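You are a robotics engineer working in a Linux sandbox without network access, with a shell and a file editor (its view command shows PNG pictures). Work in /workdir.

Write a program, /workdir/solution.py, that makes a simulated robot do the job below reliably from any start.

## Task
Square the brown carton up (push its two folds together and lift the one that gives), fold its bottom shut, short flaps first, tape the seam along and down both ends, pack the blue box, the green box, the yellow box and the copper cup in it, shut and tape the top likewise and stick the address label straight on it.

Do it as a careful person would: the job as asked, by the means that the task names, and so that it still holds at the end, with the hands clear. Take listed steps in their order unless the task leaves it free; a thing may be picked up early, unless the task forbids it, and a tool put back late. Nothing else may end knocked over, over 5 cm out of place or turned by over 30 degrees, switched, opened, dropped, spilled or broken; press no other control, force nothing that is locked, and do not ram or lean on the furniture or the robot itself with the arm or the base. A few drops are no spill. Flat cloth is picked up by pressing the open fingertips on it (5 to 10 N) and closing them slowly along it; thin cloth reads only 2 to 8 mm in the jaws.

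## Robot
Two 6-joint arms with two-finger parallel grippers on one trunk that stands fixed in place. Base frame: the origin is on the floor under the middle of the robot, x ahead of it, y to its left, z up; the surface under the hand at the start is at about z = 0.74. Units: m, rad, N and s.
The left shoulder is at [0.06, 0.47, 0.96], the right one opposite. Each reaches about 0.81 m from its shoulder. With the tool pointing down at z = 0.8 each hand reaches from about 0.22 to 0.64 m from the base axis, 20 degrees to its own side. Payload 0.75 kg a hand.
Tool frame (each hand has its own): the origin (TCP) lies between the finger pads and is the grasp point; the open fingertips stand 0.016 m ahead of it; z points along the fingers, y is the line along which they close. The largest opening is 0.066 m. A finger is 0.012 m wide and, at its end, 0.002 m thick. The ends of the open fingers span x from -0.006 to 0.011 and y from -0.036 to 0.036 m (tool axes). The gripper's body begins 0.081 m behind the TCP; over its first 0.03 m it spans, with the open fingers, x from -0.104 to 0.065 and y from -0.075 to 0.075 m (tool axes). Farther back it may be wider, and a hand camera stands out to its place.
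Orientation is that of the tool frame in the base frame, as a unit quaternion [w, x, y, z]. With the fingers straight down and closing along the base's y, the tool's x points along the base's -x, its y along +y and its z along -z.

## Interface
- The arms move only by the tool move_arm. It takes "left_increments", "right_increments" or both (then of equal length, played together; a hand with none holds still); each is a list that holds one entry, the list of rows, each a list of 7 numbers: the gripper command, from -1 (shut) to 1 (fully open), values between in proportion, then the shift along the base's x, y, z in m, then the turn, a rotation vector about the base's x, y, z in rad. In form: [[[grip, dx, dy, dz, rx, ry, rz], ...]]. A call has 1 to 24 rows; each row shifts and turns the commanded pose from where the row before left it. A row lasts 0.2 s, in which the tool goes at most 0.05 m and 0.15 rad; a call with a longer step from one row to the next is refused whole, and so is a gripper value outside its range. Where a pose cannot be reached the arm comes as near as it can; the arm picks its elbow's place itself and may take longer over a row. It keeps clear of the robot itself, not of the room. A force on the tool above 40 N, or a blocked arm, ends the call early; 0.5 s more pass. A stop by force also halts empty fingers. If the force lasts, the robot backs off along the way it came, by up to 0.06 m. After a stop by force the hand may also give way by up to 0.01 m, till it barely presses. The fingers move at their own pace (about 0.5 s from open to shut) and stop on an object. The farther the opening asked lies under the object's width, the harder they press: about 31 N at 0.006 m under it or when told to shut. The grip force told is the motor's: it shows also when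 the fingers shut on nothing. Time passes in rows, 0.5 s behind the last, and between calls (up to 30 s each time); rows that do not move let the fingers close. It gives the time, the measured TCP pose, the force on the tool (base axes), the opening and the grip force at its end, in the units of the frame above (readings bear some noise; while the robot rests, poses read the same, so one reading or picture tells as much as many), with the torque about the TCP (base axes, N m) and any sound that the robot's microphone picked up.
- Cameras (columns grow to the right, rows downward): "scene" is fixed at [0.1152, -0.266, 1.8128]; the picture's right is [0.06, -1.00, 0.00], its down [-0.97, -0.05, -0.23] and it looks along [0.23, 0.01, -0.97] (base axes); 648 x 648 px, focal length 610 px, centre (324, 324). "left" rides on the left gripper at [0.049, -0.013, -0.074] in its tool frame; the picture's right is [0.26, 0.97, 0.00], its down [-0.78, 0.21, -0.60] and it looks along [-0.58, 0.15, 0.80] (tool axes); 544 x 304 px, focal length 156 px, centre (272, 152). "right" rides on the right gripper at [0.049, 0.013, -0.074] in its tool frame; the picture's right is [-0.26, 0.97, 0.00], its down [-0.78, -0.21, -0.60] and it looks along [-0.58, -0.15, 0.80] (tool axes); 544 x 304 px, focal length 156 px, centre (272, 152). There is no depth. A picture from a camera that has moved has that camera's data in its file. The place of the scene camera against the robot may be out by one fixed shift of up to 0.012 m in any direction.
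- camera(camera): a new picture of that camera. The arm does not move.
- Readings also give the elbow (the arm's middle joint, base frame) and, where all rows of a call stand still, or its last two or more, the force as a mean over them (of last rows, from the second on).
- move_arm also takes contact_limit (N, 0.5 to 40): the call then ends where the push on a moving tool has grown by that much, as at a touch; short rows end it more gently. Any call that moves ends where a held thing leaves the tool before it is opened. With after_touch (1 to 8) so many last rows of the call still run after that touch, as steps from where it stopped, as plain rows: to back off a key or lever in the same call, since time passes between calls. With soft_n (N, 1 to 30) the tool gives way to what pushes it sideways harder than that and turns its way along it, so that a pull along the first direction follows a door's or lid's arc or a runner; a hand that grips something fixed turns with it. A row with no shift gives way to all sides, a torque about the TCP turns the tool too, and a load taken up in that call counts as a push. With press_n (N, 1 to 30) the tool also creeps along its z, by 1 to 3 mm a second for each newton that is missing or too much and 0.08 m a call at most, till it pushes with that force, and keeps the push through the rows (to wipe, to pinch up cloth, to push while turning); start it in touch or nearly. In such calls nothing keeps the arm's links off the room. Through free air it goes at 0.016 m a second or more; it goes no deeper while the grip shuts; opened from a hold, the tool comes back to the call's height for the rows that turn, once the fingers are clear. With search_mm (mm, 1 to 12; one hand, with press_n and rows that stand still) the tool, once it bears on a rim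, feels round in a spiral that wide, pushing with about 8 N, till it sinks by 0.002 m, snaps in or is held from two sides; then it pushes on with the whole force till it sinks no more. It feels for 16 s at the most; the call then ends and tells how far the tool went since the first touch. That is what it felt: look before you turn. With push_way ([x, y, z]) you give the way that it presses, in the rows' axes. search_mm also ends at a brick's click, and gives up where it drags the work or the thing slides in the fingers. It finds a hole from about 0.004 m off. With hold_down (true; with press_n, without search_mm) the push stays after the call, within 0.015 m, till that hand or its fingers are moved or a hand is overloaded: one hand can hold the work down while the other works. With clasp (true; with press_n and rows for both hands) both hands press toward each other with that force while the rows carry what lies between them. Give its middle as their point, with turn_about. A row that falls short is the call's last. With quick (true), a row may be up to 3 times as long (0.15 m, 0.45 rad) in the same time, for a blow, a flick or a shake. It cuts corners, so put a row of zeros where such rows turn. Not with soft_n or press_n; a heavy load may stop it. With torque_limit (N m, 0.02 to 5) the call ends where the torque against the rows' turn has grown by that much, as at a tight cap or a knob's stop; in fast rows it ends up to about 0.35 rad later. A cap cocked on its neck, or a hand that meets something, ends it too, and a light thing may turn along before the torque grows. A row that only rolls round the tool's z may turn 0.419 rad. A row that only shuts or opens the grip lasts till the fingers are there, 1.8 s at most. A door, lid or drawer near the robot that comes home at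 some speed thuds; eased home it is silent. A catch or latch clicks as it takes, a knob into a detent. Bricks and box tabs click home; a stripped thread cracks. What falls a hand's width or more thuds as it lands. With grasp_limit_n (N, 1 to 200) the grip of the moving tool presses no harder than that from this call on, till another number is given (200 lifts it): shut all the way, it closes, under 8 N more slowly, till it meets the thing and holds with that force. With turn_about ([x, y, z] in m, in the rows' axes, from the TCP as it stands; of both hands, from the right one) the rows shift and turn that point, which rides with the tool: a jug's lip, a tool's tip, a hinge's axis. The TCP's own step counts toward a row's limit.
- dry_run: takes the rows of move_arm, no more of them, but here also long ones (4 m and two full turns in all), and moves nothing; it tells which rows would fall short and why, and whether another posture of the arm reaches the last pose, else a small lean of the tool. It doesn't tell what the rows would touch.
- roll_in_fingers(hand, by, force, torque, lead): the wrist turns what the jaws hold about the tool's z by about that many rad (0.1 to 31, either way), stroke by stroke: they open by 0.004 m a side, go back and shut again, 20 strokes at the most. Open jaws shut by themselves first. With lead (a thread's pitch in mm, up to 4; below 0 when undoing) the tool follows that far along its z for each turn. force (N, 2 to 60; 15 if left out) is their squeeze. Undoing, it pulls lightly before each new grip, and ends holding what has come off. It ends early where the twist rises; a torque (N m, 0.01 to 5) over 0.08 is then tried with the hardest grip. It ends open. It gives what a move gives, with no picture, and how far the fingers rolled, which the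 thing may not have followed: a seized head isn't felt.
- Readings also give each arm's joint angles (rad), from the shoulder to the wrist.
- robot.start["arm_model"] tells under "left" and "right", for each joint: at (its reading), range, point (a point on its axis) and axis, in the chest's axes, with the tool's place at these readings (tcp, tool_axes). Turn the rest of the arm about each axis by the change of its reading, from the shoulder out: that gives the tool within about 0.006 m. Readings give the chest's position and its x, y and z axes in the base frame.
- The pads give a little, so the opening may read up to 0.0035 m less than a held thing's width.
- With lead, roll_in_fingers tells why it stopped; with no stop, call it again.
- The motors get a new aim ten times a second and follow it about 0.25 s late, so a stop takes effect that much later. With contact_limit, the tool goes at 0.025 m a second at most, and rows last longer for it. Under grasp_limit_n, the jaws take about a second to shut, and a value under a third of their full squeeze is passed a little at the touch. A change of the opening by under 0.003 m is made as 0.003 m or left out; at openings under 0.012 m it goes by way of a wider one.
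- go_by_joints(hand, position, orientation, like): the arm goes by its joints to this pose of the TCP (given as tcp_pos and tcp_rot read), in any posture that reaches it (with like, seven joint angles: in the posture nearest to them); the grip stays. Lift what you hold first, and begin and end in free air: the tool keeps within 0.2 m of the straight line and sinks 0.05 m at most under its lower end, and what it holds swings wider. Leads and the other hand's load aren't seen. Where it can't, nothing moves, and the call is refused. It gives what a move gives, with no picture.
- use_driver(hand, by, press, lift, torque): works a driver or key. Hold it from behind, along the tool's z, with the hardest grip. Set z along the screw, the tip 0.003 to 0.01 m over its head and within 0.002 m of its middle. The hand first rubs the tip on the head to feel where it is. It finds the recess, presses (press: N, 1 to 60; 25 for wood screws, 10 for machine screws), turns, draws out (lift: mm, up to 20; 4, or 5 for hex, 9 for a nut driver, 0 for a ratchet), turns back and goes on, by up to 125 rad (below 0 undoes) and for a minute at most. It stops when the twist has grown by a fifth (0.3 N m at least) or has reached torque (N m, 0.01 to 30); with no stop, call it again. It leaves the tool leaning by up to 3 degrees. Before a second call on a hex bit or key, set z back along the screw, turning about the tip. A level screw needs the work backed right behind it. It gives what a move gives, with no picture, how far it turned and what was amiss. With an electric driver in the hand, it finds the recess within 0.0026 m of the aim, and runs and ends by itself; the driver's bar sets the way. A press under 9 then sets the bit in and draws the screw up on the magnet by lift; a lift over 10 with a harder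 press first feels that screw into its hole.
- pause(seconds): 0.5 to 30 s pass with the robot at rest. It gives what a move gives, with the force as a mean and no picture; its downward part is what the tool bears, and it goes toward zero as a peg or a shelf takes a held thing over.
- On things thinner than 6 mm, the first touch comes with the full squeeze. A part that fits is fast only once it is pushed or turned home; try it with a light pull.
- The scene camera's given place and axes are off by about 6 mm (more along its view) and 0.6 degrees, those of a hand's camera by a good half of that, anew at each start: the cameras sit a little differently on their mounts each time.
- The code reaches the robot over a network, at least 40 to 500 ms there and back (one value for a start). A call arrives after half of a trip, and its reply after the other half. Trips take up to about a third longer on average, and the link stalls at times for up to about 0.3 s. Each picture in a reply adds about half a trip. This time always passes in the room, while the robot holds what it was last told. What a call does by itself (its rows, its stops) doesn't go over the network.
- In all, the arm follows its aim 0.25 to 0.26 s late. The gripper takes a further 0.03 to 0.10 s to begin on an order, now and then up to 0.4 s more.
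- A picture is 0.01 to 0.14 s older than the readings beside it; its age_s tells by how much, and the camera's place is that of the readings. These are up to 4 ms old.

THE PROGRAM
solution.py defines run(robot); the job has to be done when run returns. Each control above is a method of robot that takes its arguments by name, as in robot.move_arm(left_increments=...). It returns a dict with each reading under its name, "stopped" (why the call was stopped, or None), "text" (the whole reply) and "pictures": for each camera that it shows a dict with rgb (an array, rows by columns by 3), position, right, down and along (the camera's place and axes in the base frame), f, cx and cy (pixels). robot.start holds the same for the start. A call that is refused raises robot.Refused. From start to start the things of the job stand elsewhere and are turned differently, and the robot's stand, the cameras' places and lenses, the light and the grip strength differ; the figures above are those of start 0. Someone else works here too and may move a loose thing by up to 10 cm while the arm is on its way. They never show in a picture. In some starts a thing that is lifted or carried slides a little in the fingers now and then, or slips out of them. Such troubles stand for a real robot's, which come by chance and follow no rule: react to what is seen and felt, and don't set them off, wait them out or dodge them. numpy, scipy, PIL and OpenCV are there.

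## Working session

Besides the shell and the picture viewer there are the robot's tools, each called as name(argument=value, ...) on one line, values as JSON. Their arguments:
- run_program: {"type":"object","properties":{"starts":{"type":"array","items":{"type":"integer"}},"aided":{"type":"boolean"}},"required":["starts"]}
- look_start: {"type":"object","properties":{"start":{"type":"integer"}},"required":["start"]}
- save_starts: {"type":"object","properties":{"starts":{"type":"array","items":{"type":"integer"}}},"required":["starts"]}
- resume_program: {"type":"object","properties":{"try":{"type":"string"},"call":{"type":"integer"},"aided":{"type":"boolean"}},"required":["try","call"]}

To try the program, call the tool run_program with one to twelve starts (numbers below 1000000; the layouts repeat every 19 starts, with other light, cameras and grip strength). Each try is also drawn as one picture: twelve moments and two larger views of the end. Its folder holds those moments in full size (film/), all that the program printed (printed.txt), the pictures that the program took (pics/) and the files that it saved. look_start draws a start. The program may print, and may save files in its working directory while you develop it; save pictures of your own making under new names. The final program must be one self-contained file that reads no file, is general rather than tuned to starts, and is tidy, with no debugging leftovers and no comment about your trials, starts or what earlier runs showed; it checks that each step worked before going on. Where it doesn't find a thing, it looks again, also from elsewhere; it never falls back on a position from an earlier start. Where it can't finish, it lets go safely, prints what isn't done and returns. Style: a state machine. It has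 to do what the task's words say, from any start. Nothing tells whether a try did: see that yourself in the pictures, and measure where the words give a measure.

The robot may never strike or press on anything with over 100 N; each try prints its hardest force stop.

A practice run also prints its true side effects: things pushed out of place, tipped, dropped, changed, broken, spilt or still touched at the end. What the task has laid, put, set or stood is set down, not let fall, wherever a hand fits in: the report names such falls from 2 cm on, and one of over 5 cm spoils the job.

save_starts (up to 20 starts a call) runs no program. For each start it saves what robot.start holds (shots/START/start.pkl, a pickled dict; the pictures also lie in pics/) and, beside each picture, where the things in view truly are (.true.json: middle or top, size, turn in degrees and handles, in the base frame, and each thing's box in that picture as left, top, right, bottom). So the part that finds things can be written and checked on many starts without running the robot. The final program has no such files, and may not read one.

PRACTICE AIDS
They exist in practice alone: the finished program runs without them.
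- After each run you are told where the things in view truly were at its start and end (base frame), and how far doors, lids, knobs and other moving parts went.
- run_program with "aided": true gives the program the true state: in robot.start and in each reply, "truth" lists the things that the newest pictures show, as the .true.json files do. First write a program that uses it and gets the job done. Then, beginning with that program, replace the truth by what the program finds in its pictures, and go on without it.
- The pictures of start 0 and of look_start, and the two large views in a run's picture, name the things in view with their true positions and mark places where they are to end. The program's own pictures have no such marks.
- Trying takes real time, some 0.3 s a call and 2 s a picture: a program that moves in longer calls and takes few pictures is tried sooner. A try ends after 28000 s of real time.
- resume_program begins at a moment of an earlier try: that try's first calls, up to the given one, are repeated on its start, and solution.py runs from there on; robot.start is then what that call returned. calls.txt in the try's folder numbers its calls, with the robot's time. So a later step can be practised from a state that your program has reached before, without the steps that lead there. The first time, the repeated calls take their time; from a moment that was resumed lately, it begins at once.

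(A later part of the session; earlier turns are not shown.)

```bash
cd /workdir; cat src/60_turning.py src/62_flaps.py src/70_packing.py src/80_label.py
```

```text
# ---------------------------------------------------------------- moving and turning the carton

CLASP_OPENING, CLASP_SQUEEZE = 0.04, 0.009
PINCH_OPENING = 0.05


def carton_path(carton, goal, held, hop):
    """Poses of the carton, led by its point held, to the goal. If it is to rest on another face there, the edge
    between the two faces is drawn to its last place while that point rises over it; then it rolls over this edge."""
    start = carton.T
    down, new_down = -start[2, :3], -goal[2, :3]
    rolls = abs(down @ new_down) < 0.5
    edge, axis, peak = held, X, 0.0
    if rolls:
        points = corners(carton.shape())
        edge, axis = sum(d * (points @ d).max() for d in (down, new_down)), goal[:3, :3] @ np.cross(new_down, down)
        peak = math.atan2((edge - held) @ new_down, (edge - held) @ down)
    first, last, yaw = apply(start, edge), apply(goal, edge), wrap(bearing(start[:3, 0]) - bearing(goal[:3, 0]))

    def rolled(angle):
        return swung(goal, last, axis * (angle - math.pi / 2)) if rolls else goal

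    path = [start]
    for part in np.linspace(0, 1, 2 + int(max(peak / 0.18, abs(yaw) / 0.25, np.linalg.norm(last - first) / 0.04))):
        to_go = 1 - part ** (2 if rolls else 1)
        path.append(moved(swung(rolled(peak * part), last, Z * yaw * to_go), flat(first - last) * to_go + Z * hop))
    if rolls:
        path += [moved(rolled(peak + (math.pi / 2 - peak) * part), Z * (hop + (0.003 - hop) * part)) for part in (0.25, 0.5, 0.75, 1)]
    return np.array(path + [goal])


def clear_path(carton, path, solids):
    """Least distance between the carton, all along the path, and the solids."""
    return solids.gap([box for T in path[1:] for box in placed(T, carton.shape())])


def flap_grips(arm, carton, flap):
    """Tool poses in the carton's frame that pinch the edge of the long flap with this frame, and their costs."""
    own, grips, costs = Solids(carton.shape()), [], []
    for slant, place, flip in itertools.product(rad(np.arange(-60, 61, 15)), (-0.07, -0.035, 0, 0.035, 0.07), (1, -1)):
        grips.append(flap @ pose((place, 0, FLAP - 0.01), axes(-Z * math.cos(slant) + X * math.sin(slant), y=flip * Y)))
        costs.append(0.15 * abs(slant) + 3 * abs(place))
    free = arm.hand_gap(np.array(grips), own, PINCH_OPENING) > 0.008
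    return np.array(grips)[free], np.array(costs)[free]


def plan_pinch(arm, carton, goal, solids):
    """How one hand takes a long flap and leads the carton to the goal, and the carton's path; None if it cannot.
    To be stood up, it is taken by its upper flap, which bends outwards under the load."""
    lying, end, plans = carton.way in (ON_FRONT, ON_BACK), carton.upper_end, []
    for side in [int(np.sign(carton.T[2, 1]))] if lying else [1, -1]:
        path = carton_path(carton, goal, LONG_HINGE * vec(0, side, end), 0.01 if lying else 0.002)
        if clear_path(carton, path, solids) > 0.004:
            flap = carton.flap(True, end, side) @ pose(R=turn(X * end * rad(-12) * lying))
            grips, costs = flap_grips(arm, carton, flap)
            away = pose(flap[:3, 2] * 0.04)
            choice = arm.choose(np.concatenate([[path[0] @ away], path, [goal @ away]])[None] @ grips[:, None], costs, solids, PINCH_OPENING)
            plans += [(choice, path)] if choice else []
    return max(plans, key=lambda plan: plan[0].score, default=None)


def pinch_and_lead(bench, arm, choice, goal):
    body = bench.body
    body.reach(arm, choice, PINCH_OPENING, bench.solids())
    body.go({arm: choice.poses[1]}, pace=0.012, fix=2, within=0.0015)
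    body.grip(arm, 0)
    if arm.width < 0.0008:
        raise Setback("the flap is not between the fingers")
    for T in choice.poses[2:-1]:
        body.go({arm: T}, pace=0.015, fix=1, within=0.002)
    bench.carton.T = goal
    body.grip(arm, PINCH_OPENING)
    body.go({arm: choice.poses[-1]}, fix=1, within=0.005)


def plan_clasp(arm, carton, path, held, solids):
    """How the fingertips of one hand press on an end wall, at the height of the point held, all along the carton's path."""
    own, out, paths, costs = Solids(carton.shape()), X * np.sign(carton.T[1, 0] * arm.shoulder[1]), [], []
    for slant, round_, flip in itertools.product(rad([10, 20, 30, 40]), rad(np.arange(0, 360, 15)), (1, -1)):
        across = vec(0, math.cos(round_), math.sin(round_))
        R = axes(-out * math.cos(slant) + across * math.sin(slant), y=flip * np.cross(X, across))
        grip = pose(out * HALF_LENGTH + held - R @ vec(0.011 if R[:, 0] @ out < 0 else -0.006, 0, 0.016), R)
        if arm.hand_gap(grip, own, CLASP_OPENING) > 0.006:
            apart = moved(grip, out * 0.025)
            paths.append(np.concatenate([[path[0] @ apart], path @ grip, [path[-1] @ apart]]))
            costs.append(0.6 * slant)
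    return arm.choose(paths, np.array(costs), solids, CLASP_OPENING)


def clasp_and_lead(bench, plan, goal):
    body = bench.body

    def axis(i):
        return unit(plan[body.left].poses[i, :3, 3] - plan[body.right].poses[i, :3, 3])

    def hands(i, gap):
        return {arm: moved(choice.poses[i], -arm.sign * gap * axis(i)) for arm, choice in plan.items()}

    for arm, choice in plan.items():
        body.reach(arm, choice, CLASP_OPENING, bench.solids())
    body.go(hands(1, 0.012), fix=1)
    body.go(hands(1, 0.003), pace=0.005, fix=1, within=0.0015)
    for i in range(1, len(plan[body.left].poses) - 1):
        body.go(hands(i, -CLASP_SQUEEZE), pace=0.008, fix=1, within=0.002, loose=axis(i))
    bench.carton.T = goal
    body.go(hands(-2, 0.008), pace=0.005)
    body.go(hands(-1, 0.005), pace=0.01, fix=1, within=0.004)


def swept(carton, path, plan):
    """The boxes that the carton and the arms take up on their way."""
    return ([box for T in path for box in placed(T, carton.shape())]
            + [box for arm, choice in plan.items() for q in choice.joints for box in arm.boxes(q)])


def lay_on_side(bench):
    """Roll the carton, between both hands, from its legs onto a long wall, with its open end towards the robot."""
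    body, carton, solids = bench.body, bench.carton, bench.solids(bench.carton, *bench.items)
    now, goals, best = bearing(carton.T[:3, 0]), [], (0, None)
    for x, y, yaw in itertools.product(np.arange(0.37, 0.5, 0.02), np.arange(-0.26, -0.11, 0.03), rad([-45, -55, -65, -75])):
        both = [resting(x, y, now + wrap(yaw - now, math.pi), way) for way in (ON_FRONT, ON_BACK)]
        goals.append(max(both, key=lambda T: T[0, 2]))
    for goal in sorted(goals, key=lambda T: np.linalg.norm(T[:2, 3] - carton.T[:2, 3]) + 0.1 * abs(wrap(bearing(T[:3, 0]) - now))):
        held = goal[2, :3] * 0.035
        path, lying = carton_path(carton, goal, held, 0.006), carton.as_if(goal)
        if clear_path(carton, path, solids) < 0.012 or corners(lying.boxes())[:, 0].min() < bench.near_edge - 0.01:
            continue
        plan = {arm: plan_clasp(arm, carton, path, held, solids) for arm in body.arms}
        score = least_score(plan.values())
        if score > best[0] and any(plan_pinch(body.right, lying, T, solids) for T in standing_near(lying, UPRIGHT)):
            best = (score, (path, plan))
            if score > 0.6:
                break
    if best[1] is None:
        raise Setback("there is no room to turn the carton over")
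    path, plan = best[1]
    if not clear_one(bench, swept(carton, path, plan)):
        clasp_and_lead(bench, plan, path[-1])


def standing_near(carton, way):
    """Poses near by in which the lying carton could be stood up."""
    x, y = carton.T[:2, 3]
    return [resting(x + dx, y + dy, bearing(carton.T[:3, 0]) + spin, way)
            for dx, dy, spin in itertools.product((-0.03, 0, -0.06), (0, -0.04, 0.04), rad([0, 20, -20])) if x + dx > 0.33]


def best_places(bench, way, yaws, worth):
    """Poses in which the carton could rest that way with its seam at the yaws (degrees), and their worth.
    The best come first: those that are near and amid other good ones."""
    carton, solids = bench.carton, bench.solids(bench.carton, *bench.items)
    now = bearing(carton.T[:3, 0])
    spans = np.arange(max(0.32, bench.near_edge + 0.08), 0.5, 0.02), np.arange(-0.3, -0.05, 0.02), rad(yaws)
    poses = [resting(x, y, now + wrap(yaw - now, math.pi), way) for x, y, yaw in itertools.product(*spans)]
    scores = np.array([max(worth(carton.as_if(T), solids), 0) if solids.gap(placed(T, carton.shape())) > 0.012 else 0 for T in poses])
    around = uniform_filter(scores.reshape([len(span) for span in spans]), 3, mode=("constant", "constant", "nearest")).ravel()
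    rank = np.minimum(scores, around) - np.array([np.linalg.norm(T[:2, 3] - carton.T[:2, 3]) for T in poses]) / 2
    return [(scores[i], poses[i]) for i in np.argsort(-rank) if scores[i] > 0]


def bring(bench, way, yaws, worth):
    """True if the carton rests that way where worth(carton, solids) is good enough; if not, take a step towards that."""
    body, carton, solids = bench.body, bench.carton, bench.solids(bench.carton, *bench.items)
    present = worth(carton, solids) if carton.way == way else -np.inf
    if present > 0.45:
        return True
    if {carton.way, way} == {BOTTOM_UP, UPRIGHT}:
        lay_on_side(bench)
        return False
    anywhere = [(0, T) for T in standing_near(carton, way) if carton.way != way]
    for score, goal in best_places(bench, way, yaws, worth) + anywhere:
        if present > max(score - 0.2, 0):
            return True
        for arm in (body.right, body.left):
            plan = plan_pinch(arm, carton, goal, solids)
            if plan and plan[0].score > 0.3:
                choice, path = plan
                if not clear_one(bench, swept(carton, path, {arm: choice})):
                    pinch_and_lead(bench, arm, choice, goal)
                return False
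    raise Setback("the carton cannot be brought to a place to work at")


def bring(bench, way, yaws, worth):
    """True if the carton rests that way where worth(carton, solids) is good enough; if not, take a step towards that."""
    body, carton, solids = bench.body, bench.carton, bench.solids(bench.carton, *bench.items)
    present = worth(carton, solids) if carton.way == way else -np.inf
    if present > 0.45:
        return True
    if {carton.way, way} == {BOTTOM_UP, UPRIGHT}:
        lay_on_side(bench)
        return False
    anywhere = [(0, T) for T in standing_near(carton, way) if carton.way != way]
    for score, goal in best_places(bench, way, yaws, worth) + anywhere:
        if present > max(score - 0.2, 0):
            return True
        for arm in (body.right, body.left):
            plan = plan_pinch(arm, carton, goal, solids)
            if plan and plan[0].score > 0.3:
                choice, path = plan
                if not clear_one(bench, swept(carton, path, {arm: choice})):
                    pinch_and_lead(bench, arm, choice, goal)
                return False
    raise Setback("the carton cannot be brought to a place to work at")
# ---------------------------------------------------------------- folding flaps

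# The way of the shut fingertips round a short flap's hinge: inwards, upwards and their tilt. The card springs back
# by some 60 degrees, so the flap is bent that far into the carton.
SHORT_STROKE = [(-0.035, 0.11, 45), (-0.03, 0.04, 45), (-0.005, 0.048, 45), (0.02, 0.043, 45), (0.03, 0.02, 45),
                (0.031, 0.001, 43), (0.027, -0.014, 36), (0.023, -0.017, 30), (0.02, -0.02, 24), (0.0175, -0.023, 18),
                (0.024, -0.004, 28), (0.012, 0.045, 32), (-0.02, 0.11, 35)]
DEEPEST = 9
STRADDLE, HOLDING_DOWN = 0.053, 15


def plan_short_flaps(body, carton, solids):
    plan = {}
    for arm in body.arms:
        out, hinge = X * arm.sign, X * arm.sign * SHORT_HINGE[0] + Z * (SHORT_HINGE - LONG_HINGE)
        path = [carton.seam_frame @ tips_at(hinge - out * inwards + Z * up, leaning(-out, rad(tilt))) for inwards, up, tilt in SHORT_STROKE]
        plan[arm] = arm.choose([path], 0, solids, 0)
    return plan


def fold_short_flaps(bench, plan):
    """Both hands fold the two short flaps at once, so that the carton stays where it is."""
    body = bench.body
    for arm, choice in plan.items():
        body.reach(arm, choice, 0, bench.solids())
    body.go({arm: choice.poses[1] for arm, choice in plan.items()}, fix=1, within=0.002)
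    for i in range(2, len(SHORT_STROKE)):
        body.go({arm: choice.poses[i] for arm, choice in plan.items()},
                pace=0.006 if i <= DEEPEST else 0.015, spin=0.04, fix=1 + (i == DEEPEST), within=0.0015)
    bench.carton.set_flaps(bench.carton.short, SQUARE)


def long_stroke(frame, side, onwards, R, outset):
    """The way of the shut fingertips round a long flap's hinge, from outset (degrees) outside till it is shut.
    Both hands push at one place along the seam, so that the carton does not turn; at the end they may go onwards."""
    path = []
    for angle in rad([-outset, -10, 15, 35, 55, 70, 80, 90]):
        tip = vec(np.interp(deg(angle), (55, 90), (0, onwards)) - 0.055, side * (LONG_HINGE[1] - 0.05 * math.sin(angle) + 0.005 * math.cos(angle)),
                  0.05 * math.cos(angle) + 0.005 * math.sin(angle))
        path.append(frame @ tips_at(tip, R))
    return [moved(path[0], Z * 0.075), *path]


def plan_long_flaps(body, carton, solids):
    """The right hand folds the near flap. The left folds the far one, then opens across the seam to hold both."""
    frame, tilts = carton.seam_frame, rad([42, 50, 58])
    far = [long_stroke(frame, 1, 0, leaning(heading(rad(-18)), tilt), 45) for tilt in tilts]
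    near = [long_stroke(frame, -1, 0.02, leaning(Y, tilt - rad(22)), 30) for tilt in tilts]
    far = [path + [moved(path[-1], Z * 0.003 - path[-1][:3, 1] * STRADDLE / 2)] for path in far]
    near = [path + [moved(path[-1], Z * 0.06 - frame[:3, 1] * 0.06)] for path in near]
    return {body.left: body.left.choose(far, 0.4 * (tilts - tilts[0]), solids, STRADDLE),
            body.right: body.right.choose(near, 0.4 * (tilts[-1] - tilts), solids, 0)}


def fold_long_flaps(bench, plan):
    """Shut the long flaps and leave the left hand on them."""
    body, carton = bench.body, bench.carton
    left, right = body.arms
    for arm, choice in plan.items():
        body.reach(arm, choice, 0, bench.solids())
    for i in range(1, len(plan[left].poses) - 1):
        body.go({arm: choice.poses[i] for arm, choice in plan.items()}, pace=0.02 if i == 1 else 0.006, fix=1, within=0.0015)
    planned = carton.seam_frame
    carton.set_flaps(carton.long, SQUARE)
    bench.glance()
    astride = moved(plan[left].poses[-1], planned[:3, 1] * (apply(np.linalg.inv(planned), apply(carton.seam_frame, X * -0.06))[1]))
    for T, left.opening in zip(between(left.aim, astride, 4), np.linspace(0, STRADDLE, 5)[1:]):
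        body.go({left: T})
    body.go({left: left.aim}, fix=1, within=0.002)
    body.press(left, -Z, HOLDING_DOWN, wait=8, hold_down=True)
    body.go({right: plan[right].poses[-1]})
# ---------------------------------------------------------------- packing

FLOOR = TABLE + 0.0068
# The hand fits into the carton only leaning, and with its fingertips no lower than this over the floor.
PACKING_TILT, PACKING_HEIGHT, PACKING_ACROSS = rad(23), 0.037, 0.038
# Places along the carton: where an item goes down, how far it sweeps the one before it aside, and where it stays.
SLOTS = {"green box": (-0.03, -0.034, -0.034), "yellow box": (0.034, -0.04, 0.034),
         "blue box": (-0.018, 0.04, 0.036), "copper cup": (-0.022, -0.022, -0.022)}


def packing_grips(item):
    """Tool poses in the item's frame. A box is held by one end, so that the other can reach down to the floor."""
    point, pitch = vec(0, 0, item.half[2] - 0.009), 0.0
    if not item.round:
        point = vec(item.half[0] * 0.62, 0, item.half[2] - 0.012)
        along, up = point[[0, 2]] + item.half[[0, 2]]
        pitch = math.asin(PACKING_HEIGHT / math.hypot(along, up)) - math.atan2(up, along)
    return np.array([planar(0, 0, azimuth, 0) @ tips_at(point, leaning(X, PACKING_TILT - pitch)) for azimuth in azimuths(item)])


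def packing_frame(carton):
    """Frame on the carton's floor with x along the seam and y away from the right arm."""
    yaw = wrap(bearing(carton.T[:3, 0]) + rad(30), math.pi) - rad(30)
    return planar(*carton.T[:2, 3], yaw, FLOOR)


def plan_packing(arm, item, carton, solids):
    """How the item, held in a packing grip, is lowered into the carton, makes room there and comes to its place."""
    frame, (enter, sweep, rest) = packing_frame(carton), SLOTS[item.name]

    def tool(along, height):
        skew = np.clip(abs(along) - 0.022, 0, 0.018) * np.sign(along) * rad(16) / 0.018
        point = vec(along, PACKING_ACROSS - 0.25 * max(height - 0.06, 0), PACKING_HEIGHT + height)
        return frame @ tips_at(point, leaning(heading(math.pi / 2 - skew), PACKING_TILT))

    path = [tool(enter / 3, 0.165), tool(enter / 3, 0.045), tool(enter, 0.038), tool(enter, 0.009),
            tool(sweep, 0.009), tool(rest, 0.007), tool(rest, 0), tool(rest / 2, 0.045), tool(0, 0.165)]
    return arm.choose([path], 0, solids, ways=(False,))


def packing_grip(arm, item, T, solids):
    """The grip in which the arm can take the item at the pose T to pack it, or None."""
    grips = packing_grips(item)
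    choice = arm.choose(descents(T @ grips), 0, solids, open_for(item), ways=(False,))
    return grips[choice.index] if choice and choice.score > 0.5 else None


def pack(bench, item):
    """Take one step towards having the item in the carton; True when it is in."""
    body, arm, carton, solids = bench.body, bench.body.right, bench.carton, bench.solids(item)
    grip = packing_grip(arm, item, item.T, solids)
    if grip is None:
        transfer(bench, item, (T for T in free_places(bench, item, vec(0.34, -0.03, 0))
                               if all(packing_grip(arm, item, moved(T, Y * shift), solids) is not None for shift in (0.012, -0.005))))
        return False
    choice = plan_packing(arm, item, carton, bench.solids(carton, item))
    take(bench, arm, item, grip)
    body.travel(arm, choice.joints[0], solids, gently=True)
    body.go({arm: choice.poses[0]}, fix=2, within=0.002)
    for T in choice.poses[1:6]:
        body.go({arm: T}, pace=0.008, fix=2, within=0.0015)
    set_down(body, arm, item, choice.poses[6])
    item.T = choice.poses[6] @ np.linalg.inv(grip)
    for T in choice.poses[7:]:
        body.go({arm: T}, pace=0.012, fix=1, within=0.002)
    return True
# ---------------------------------------------------------------- labelling

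# The fingertips hold the label this far from its middle; it goes on the top this far from the seam, towards the front.
LABEL_HELD, LABEL_ASIDE = 0.044, 0.028
LABEL_OPENING, PRESSING_OPENING = 0.03, 0.044
PRESSING_PLACES = (-0.04, -0.014, 0.014, 0.042)


def label_place(carton):
    """Where the label is to lie; its x points to the end that the left hand holds."""
    frame = carton.seam_frame
    return moved(frame @ pose(Z * CARD / 2, turn(Z * math.pi)), carton.T[:3, 1] * -LABEL_ASIDE)


def laying_path(place, grip):
    """The label's far end touches first; then the hand comes down on an arc round it."""
    length = LABEL_HALF[0] + LABEL_HELD
    return [place @ moved(grip, Z * height - X * 0.55 * min(height, 0.06) ** 2 / length) for height in (0.1, 0.06, 0.04, 0.02, 0.006)]


def plan_label(body, feeder, carton, solids):
    """How the left hand takes the label and lays it down, and how the right hand presses it on."""
    left, right = body.arms
    place, tilts = label_place(carton), rad([28, 35, 42])
    grips = [tips_at(X * LABEL_HELD, axes(-X * math.cos(tilt) - Z * math.sin(tilt), y=flip * Z)) for tilt in tilts for flip in (1, -1)]
    shifts = [(0.04, 0, 0.04), (0.035, 0, 0), (0, 0, 0), (0.02, 0, 0.03), (0.04, 0, 0.12)]
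    taking = np.array([[feeder.label @ moved(grip, shift) for shift in shifts] for grip in grips])
    laying = np.array([laying_path(place, grip) + [place @ moved(grip, shift) for shift in ((0.03, 0, 0.012), (0.06, 0, 0.06))] for grip in grips])
    scores, joints = left.rate(taking, solids, LABEL_OPENING)
    lay = left.choose(laying, np.repeat(tilts - tilts[0], 2) + 1 - scores, solids, 0.01)
    if lay is None:
        return {left: None}
    paths = [[place @ tips_at(X * along + Z * height, leaning(heading(way), tilt)) for along in PRESSING_PLACES for height in (0.02, 0, 0.02)]
             for way in (0, math.pi) for tilt in rad([0, 12])]
    return {"take": Choice(scores[lay.index], lay.index, taking[lay.index], joints[lay.index]), left: lay,
            right: right.choose(paths, 0, solids, PRESSING_OPENING)}
```

```bash
cd /workdir; cat src/90_job.py dev/h.py dev/v.py
```

```text
# ---------------------------------------------------------------- the job


class Job:
    """The state machine. Each state looks, does what is still missing and names the next state."""

    def __init__(self, robot):
        self.body = Body(robot)
        self.bench = Bench(self.body)
        self.hold = 20

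    def survey(self):
        self.bench.survey()
        return "square"

    def square(self):
        bench, carton = self.bench, self.bench.carton
        bench.refresh()
        if deg(carton.angle) > 85:
            return "fold_short"
        goal, (fence, lifter) = squaring_place(bench)
        zone = [box for T in slide_path(carton, goal) for box in carton.as_if(T).boxes()]
        zone += carton.as_if(goal, rad(OVERBENT)).boxes() + [box for q in (fence.joints[1:3] if fence else []) for box in self.body.left.boxes(q)]
        if clear_one(bench, zone):
            return "square"
        if goal is not carton.T:
            slide(bench, goal)
        else:
            raise_walls(bench, fence, lifter, self.hold)
        return "square"

    def sealing_worth(self, carton, solids):
        score = least_score(plan_long_flaps(self.body, carton, solids).values())
        return score if score < 0 else min(score, least_score(plan_taping(self.body, carton, solids).values()))

    def folding_worth(self, carton, solids):
        score = least_score(plan_short_flaps(self.body, carton, solids).values())
        return score if score < 0.5 else min(score, 0.5 + max(self.sealing_worth(carton, solids), 0) / 2)

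    def fold_short(self):
        bench, carton = self.bench, self.bench.carton
        bench.refresh()
        if not bring(bench, UPRIGHT if carton.rigid else BOTTOM_UP, (-90, -80, -70, -54, -48, -42), self.folding_worth):
            return "fold_short"
        fold_short_flaps(bench, plan_short_flaps(self.body, carton, bench.solids(carton, *bench.items)))
        return "fold_long"

    def fold_long(self):
        bench, carton = self.bench, self.bench.carton
        bench.refresh()
        if not bring(bench, carton.way, range(-54, -29, 4), self.sealing_worth):
            return "fold_long"
        fold_long_flaps(bench, plan_long_flaps(self.body, carton, bench.solids(carton, *bench.items)))
        return "fetch_gun"

    def fetch_gun(self):
        take_gun(self.bench)
        set_swing(self.bench)
        return "tape"

    def tape(self):
        strip = Strip(self.bench)
        strip.look()
        strip.up_the_wall()
        strip.along_the_top()
        strip.down_the_wall()
        strip.cut()
        return "return_gun"

    def return_gun(self):
        self.bench.park(self.body.left)
        lay_gun(self.bench)
        return "check_tape"

    def check_tape(self):
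        self.bench.refresh()
        if self.bench.carton.rigid:
            return "label"
        self.bench.carton.rigid = True
        return "pack"

    def packing_worth(self, carton, solids):
        return least_score(plan_packing(self.body.right, item, carton, solids) for item in make_items())

    def pack(self):
        bench = self.bench
        bench.refresh()
        if not bench.items:
            return "fold_short"
        if bring(bench, UPRIGHT, range(-30, 11, 8), self.packing_worth) and pack(bench, bench.items[0]):
            bench.items.pop(0)
        return "pack"

    def recover(self):
        body = self.body
        body.rebase(*body.arms)
        for arm in body.arms:
            if np.abs(arm.read_joints - HOME).max() > 0.2:
                arm.load = NO_LOAD
                body.move({arm: moved(arm.aim, Z * 0.06)})
from job import *
import job as J, pickle, time
from PIL import Image
np.set_printoptions(precision=4,suppress=True,linewidth=200)
LOG=open('log.txt','w')
def log(*a): print(*a,file=LOG,flush=True)
def mm(v): return ','.join(f'{x*1000:.0f}' for x in np.ravel(v))
def ff(v): return ','.join(f'{x:.0f}' for x in v)
class Spy:
    def __init__(s,robot,n=0): s.r=robot; s.n=n; s.truth={}; s.start=robot.start; s.Refused=robot.Refused; s.take(robot.start)
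    def take(s,r):
        for t in r.get('truth') or []: s.truth[t['name']]=t
    def __getattr__(s,name):
        def f(**k):
            s.n+=1; r=getattr(s.r,name)(**k); s.take(r); s.last=r
            if r.get('stopped') or 'out of reach' in r['text']: log('  !',s.n,name,(r.get('stopped') or '')[:90],[l[:170] for l in r['text'].split('\n') if 'out of reach' in l])
            if 'heard' in r['text']: log('   ',s.n,[l for l in r['text'].split('\n') if 'heard' in l])
            return r
        return f
def shot(b,name=None,cam='scene'):
    b.robot.truth={k:v for k,v in b.robot.truth.items() if not k.startswith('brown')}
    r=b.call('camera',camera=cam); P=r['pictures'][cam]
    if name: Image.fromarray(P['rgb']).save(f'p_{name}.png'); pickle.dump(dict(P=P,truth=r.get('truth'),q={a.side:a.read_joints for a in b.arms},w={a.side:a.width for a in b.arms}),open(f'p_{name}.pkl','wb'))
    return P
def cent(b,tag=''):
    log(b.robot.n,tag,' '.join(f"{''.join(w[0] if w!='back' else 'k' for w in n.split()[2:]) or 'c'}({mm(t['centre'])})"+(f"={t['now']:.0f}" if 'now' in t else f"y{t['yaw']:.0f}t{t['tilt']}") for n,t in sorted(b.robot.truth.items()) if 'carton' in n and 'centre' in t))
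def things(b,tag=''):
    log(b.robot.n,tag,' '.join(f"{n.split()[0]}({mm(t['centre'])})y{t['yaw']:.0f}t{t['tilt']}" for n,t in sorted(b.robot.truth.items()) if n.split()[0] in('blue','green','yellow','copper','address')))
def st(b,a,tag=''): log(b.robot.n,tag,a.side[0],'p',mm(a.pose[:3,3]),'e',mm(a.pose[:3,3]-a.aim[:3,3]),'lead',mm(a.lead[:3]),'F',ff(a.force),'w',mm([a.width]))
def ck(b,name,**extra):
    r=b.robot; b.robot=None; pickle.dump((b,r.n,r.truth,extra),open(f'ck_{name}.pkl','wb')); b.robot=r; log('CK',name,r.n)
def load(robot,f):
    b,n,truth,extra=pickle.load(open('/workdir/runs/'+f,'rb')); b.robot=Spy(robot,n); b.robot.truth=truth; return b,extra
def tbox(b,*names):
    return [(planar(*t['centre'][:2],rad(t['yaw']),t['centre'][2]),np.array(t['size'])/2) for n,t in b.robot.truth.items() if n in names]
ITEMS=('blue box','green box','yellow box','copper cup')
def true_carton(b,T):
    """shift/turn the expected pose T onto the truth (front wall or other walls)"""
    Tt=b.robot.truth; W={k:vec(*Tt['brown carton '+k+' wall']['centre']) for k in('left','right','back') if 'brown carton '+k+' wall' in Tt}
    if 'brown carton' in Tt: W['front']=vec(*Tt['brown carton']['centre']); yaw=rad(Tt['brown carton']['yaw'])
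    else: yaw=bearing(W['right']-W['left'])
    T=planar(0,0,wrap(yaw-bearing(T[:3,0]),math.pi),0)@T; out=[]
    for k,c in W.items():
        offs=[s*T[:3,0]*.112 for s in(1,-1)] if k in('left','right') else [s*T[:3,1]*.0765 for s in(1,-1)]
        out.append([c-o for o in offs])
    best=min(itertools.product(*out),key=lambda cs:np.std(cs,0).sum()); T[:3,3]=np.mean(best,0); return T
def trace(b,fn):
    """call fn after every Body.move"""
    m=Body.move
    def move(s,*a,**k):
        r=m(s,*a,**k); fn(); return r
    Body.move=move; return lambda:setattr(Body,'move',m)
FURNITURE=[ROBOT_PLATE]
def terr(w):
    Tt=w.body.robot.truth; out=[]
    for t in w.known():
        n={'carton':'brown carton','tape gun':'red tape gun'}.get(t.name,t.name)
        if n not in Tt: continue
        T=t.T@t.wall(True,-1) if t is w.carton else t.T@pose(X*.0965) if n=='leaflet' else t.T
        out.append(f"{t.name[:4]}({mm(T[:2,3]-Tt[n]['centre'][:2])};{deg(wrap(bearing(t.T[:3,0])-rad(Tt[n]['yaw']+(90 if n in('label feeder','leaflet') else 0)),math.pi)):.0f})")
    return ' '.join(out)
def save(w,name,**extra):
    b=w.body; r=b.robot; b.robot=None; pickle.dump((w,r.n,r.truth,extra),open(f'ck_{name}.pkl','wb')); b.robot=r; log('CK',name,r.n)
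def restore(robot,f):
    w,n,truth,extra=pickle.load(open('/workdir/runs/'+f,'rb')); w.body.robot=Spy(robot,n); w.body.robot.truth=truth; return w,extra
def overlay(w,view,name,things=None,scale=2):
    from v import draw
    Image.fromarray(draw(view,things or w.known(),scale)).save(f'p_{name}.png')

import traceback
def jsave(j,name,state):
    b=j.body; r=b.robot; b.robot=None; pickle.dump((j,r.n,r.truth,state),open(f'ck_{name}.pkl','wb')); b.robot=r
def jload(robot,run,n):
    import glob
    j,n,truth,state=pickle.load(open(glob.glob(f'/workdir/runs/{run}*/ck_{n}.pkl')[0],'rb')); j.body.robot=Spy(robot,n); j.body.robot.truth=truth; return j,state
def status(j):
    w=j.bench; C=w.carton; Tt=j.body.robot.truth
    if C.T is None: return ''
    a=[t['now'] for n,t in Tt.items() if n.startswith('brown') and n.endswith('wall') and 'now' in t]
    fl=lambda d:','.join(f'{deg(v):.0f}' for v in d.values())
    tf=' '.join(''.join(x[0] if x!='back' else 'k' for x in n.split()[2:4])+f"{t['now']:.0f}" for n,t in sorted(Tt.items()) if n.startswith('brown') and n.endswith('flap') and abs(t.get('now',0))>4)
    return f"C({mm(C.T[:2,3])}) y{deg(bearing(C.T[:3,0])):.0f} r{deg(math.atan2(C.T[2,1],C.T[2,2])):.0f} a{deg(C.angle):.0f}/{a and round(a[0])} s{fl(C.short)} l{fl(C.long)} [{tf}] err {terr(w).split()[0]}"
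def drive(j,state,until,limit=14,setbacks=3,pics=False):
    w=j.bench; ref=Bench.refresh
    def refresh(s,*a,**k):
        try: v=ref(s,*a,**k)
        finally: log('   ',j.body.robot.n,'seen',status(j))
        if pics: overlay(w,v,str(j.body.robot.n))
        return v
    Bench.refresh=refresh
    for k in range(limit):
        n=j.body.robot.n; jsave(j,n,state)
        if state in until or not state: break
        log(n,state); t0=time.process_time()
        try: state=getattr(j,state)()
        except Setback as e:
            log('  SETBACK',j.body.robot.n,e,[f.name for f in traceback.extract_tb(e.__traceback__)][1:]); shot(j.body,f'sb{j.body.robot.n}'); setbacks-=1
            if setbacks<=0: break
            try: j.recover()
            except Setback as e: log('  recover failed',e)
        except Exception: log(traceback.format_exc()[-900:]); break
    n=j.body.robot.n; jsave(j,n,state); log(n,'END',state,terr(w)); Bench.refresh=ref
def walls(b,tag=''):
    T=b.robot.truth; out=[]
    for n,k in(('brown carton','f'),('brown carton left wall','l'),('brown carton right wall','r'),('brown carton back wall','k')):
        if n in T: out.append(f"{k}({mm(T[n]['centre'])})"+(f"={T[n]['now']:.0f}" if 'now' in T[n] else f"y{T[n]['yaw']:.0f}t{T[n]['tilt']}"))
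    log(b.robot.n,tag,' '.join(out))
def watch_log():
    wg=J.watch_gun
    def watch(bench,*g):
        h=wg(bench,*g); a=bench.body.right; t=bench.body.robot.truth.get('red tape gun'); T=a.pose@h; G=np.linalg.inv(bench.carton.seam_frame)@T
        log('   gun',bench.body.robot.n,'swing %.0f'%deg(swing_of(h)),'rv',ff(deg(turn_of(h[:3,:3]@gun_in_hand(swing_of(h))[:3,:3].T))),'roller',mm(apply(G,ROLLER)),'err',mm(T[:3,3]-t['centre']) if t else None,'w',mm([a.width]))
        return h
    J.watch_gun=watch
from job import *
import pickle,time,sys
from PIL import Image
sys.path.insert(0,'/workdir/tools'); from mont import mont
np.set_printoptions(precision=2,suppress=True,linewidth=200)
def mm(v): return ','.join(f'{x*1000:.1f}' for x in np.ravel(v))
def draw(view,things,scale=2,reach=3,others=()):
    im=cv2.resize((view.rgb*200).clip(0,255).astype(np.uint8),None,fx=scale,fy=scale,interpolation=cv2.INTER_CUBIC)
    for t in things:
        oth=[p for o in (*things,*others) if o is not t for p in o.parts()]
        for u in view.outline(t.parts(),oth)[2]: cv2.circle(im,tuple(np.int32((u+.5)*scale)),1,(255,0,255),-1)
        for u in view.edges(t.parts(),oth,reach).pixels: cv2.circle(im,tuple(np.int32((u+.5)*scale)),1,(0,255,0),-1)
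    return im
def views_of(D):
    arms={s:Arm(s) for s in SIDES}; cams={'scene':Camera(),**{s:Camera(arms[s]) for s in SIDES}}; V=[]
    for d in D:
        for s,a in arms.items(): a.read_joints=d['q'][s]; a.read_pose=d['T'][s]; a.opening=d['w'][s]
        V.append(View(cams[d['cam']],d['P'],[ROBOT_PLATE]+[b for s,a in arms.items() if s!=d['cam'] for b in a.boxes()]))
    return arms,cams,V
def terr(t,Tt):
    n={'carton':'brown carton','tape gun':'red tape gun'}.get(t.name,t.name)
    if n not in Tt: return '-'
    off=90 if 'feeder' in n else 0
    return f"{t.name[:4]}({mm(t.T[:2,3]-Tt[n]['centre'][:2])};{deg(wrap(bearing(t.T[:3,0])-rad(Tt[n]['yaw']+off),math.pi)):.1f})"
def true_things(Tt):
    c=Tt['brown carton']; P={n:vec(*t['centre']) for n,t in Tt.items() if 'centre' in t}
    y0=rad(c['yaw']); C=Carton(angle=FLAT); C.T=resting(*c["centre"][:2],y0,ON_FRONT)
    nm={'brown carton':C.wall(True,-1),'brown carton back wall':C.wall(True,1),'brown carton left wall':C.wall(False,-1),'brown carton right wall':C.wall(False,1)}
    for w,l,s in(('front',1,-1),('back',1,1),('left',0,-1),('right',0,1)):
        for e,en in((BOTTOM,'bottom'),(TOP,'top')): nm[f'brown carton {w} {en} flap']=C.flap(bool(l),e,s)@pose(Z*FLAP/2)
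    A=np.array([(C.T@T)[:3,3] for n,T in nm.items() if n in P]); B=np.array([P[n] for n in nm if n in P])
    a,b=A-A.mean(0),B-B.mean(0); th=math.atan2(np.cross(a,b)[:,2].sum(),(a*b)[:,:2].sum())
    C.T=moved(swung(C.T,A.mean(0),Z*th),flat(B.mean(0)-A.mean(0))); C.res=apply(np.linalg.inv(C.T),B)-np.array([T[:3,3] for n,T in nm.items() if n in P])
    items=make_items()
    for i in items: i.T=i.at(*Tt[i.name]['centre'][:2],rad(Tt[i.name]['yaw']))
    F=Feeder(); t=Tt['label feeder']; F.T=F.at(*t['centre'][:2],rad(t['yaw']-90))
    G=Gun(); t=Tt['red tape gun']; G.T=G.at(*t['centre'][:2],rad(t['yaw']))
    return C,items,F,G
def mm(v): return ','.join(f'{x*1000:.0f}' for x in np.ravel(v))
def why(arm,path,solids,opening=None,load=NO_LOAD,fl=False):
    q,sp=arm.inverse(np.array(path),fl); q=np.unwrap(q,axis=0); g=arm.clearance(q,solids,opening,load)
    print(' spare',mm(sp),'\n gap',mm(g)); [print(f' q{i+1}',','.join(f'{v:.0f}' for v in deg(q[:,i]))) for i in(3,4,5)]
def off(run,n):
    import glob,pickle
    return pickle.load(open(glob.glob(f'/workdir/runs/{run}*/ck_{n}.pkl')[0],'rb'))[0]
```

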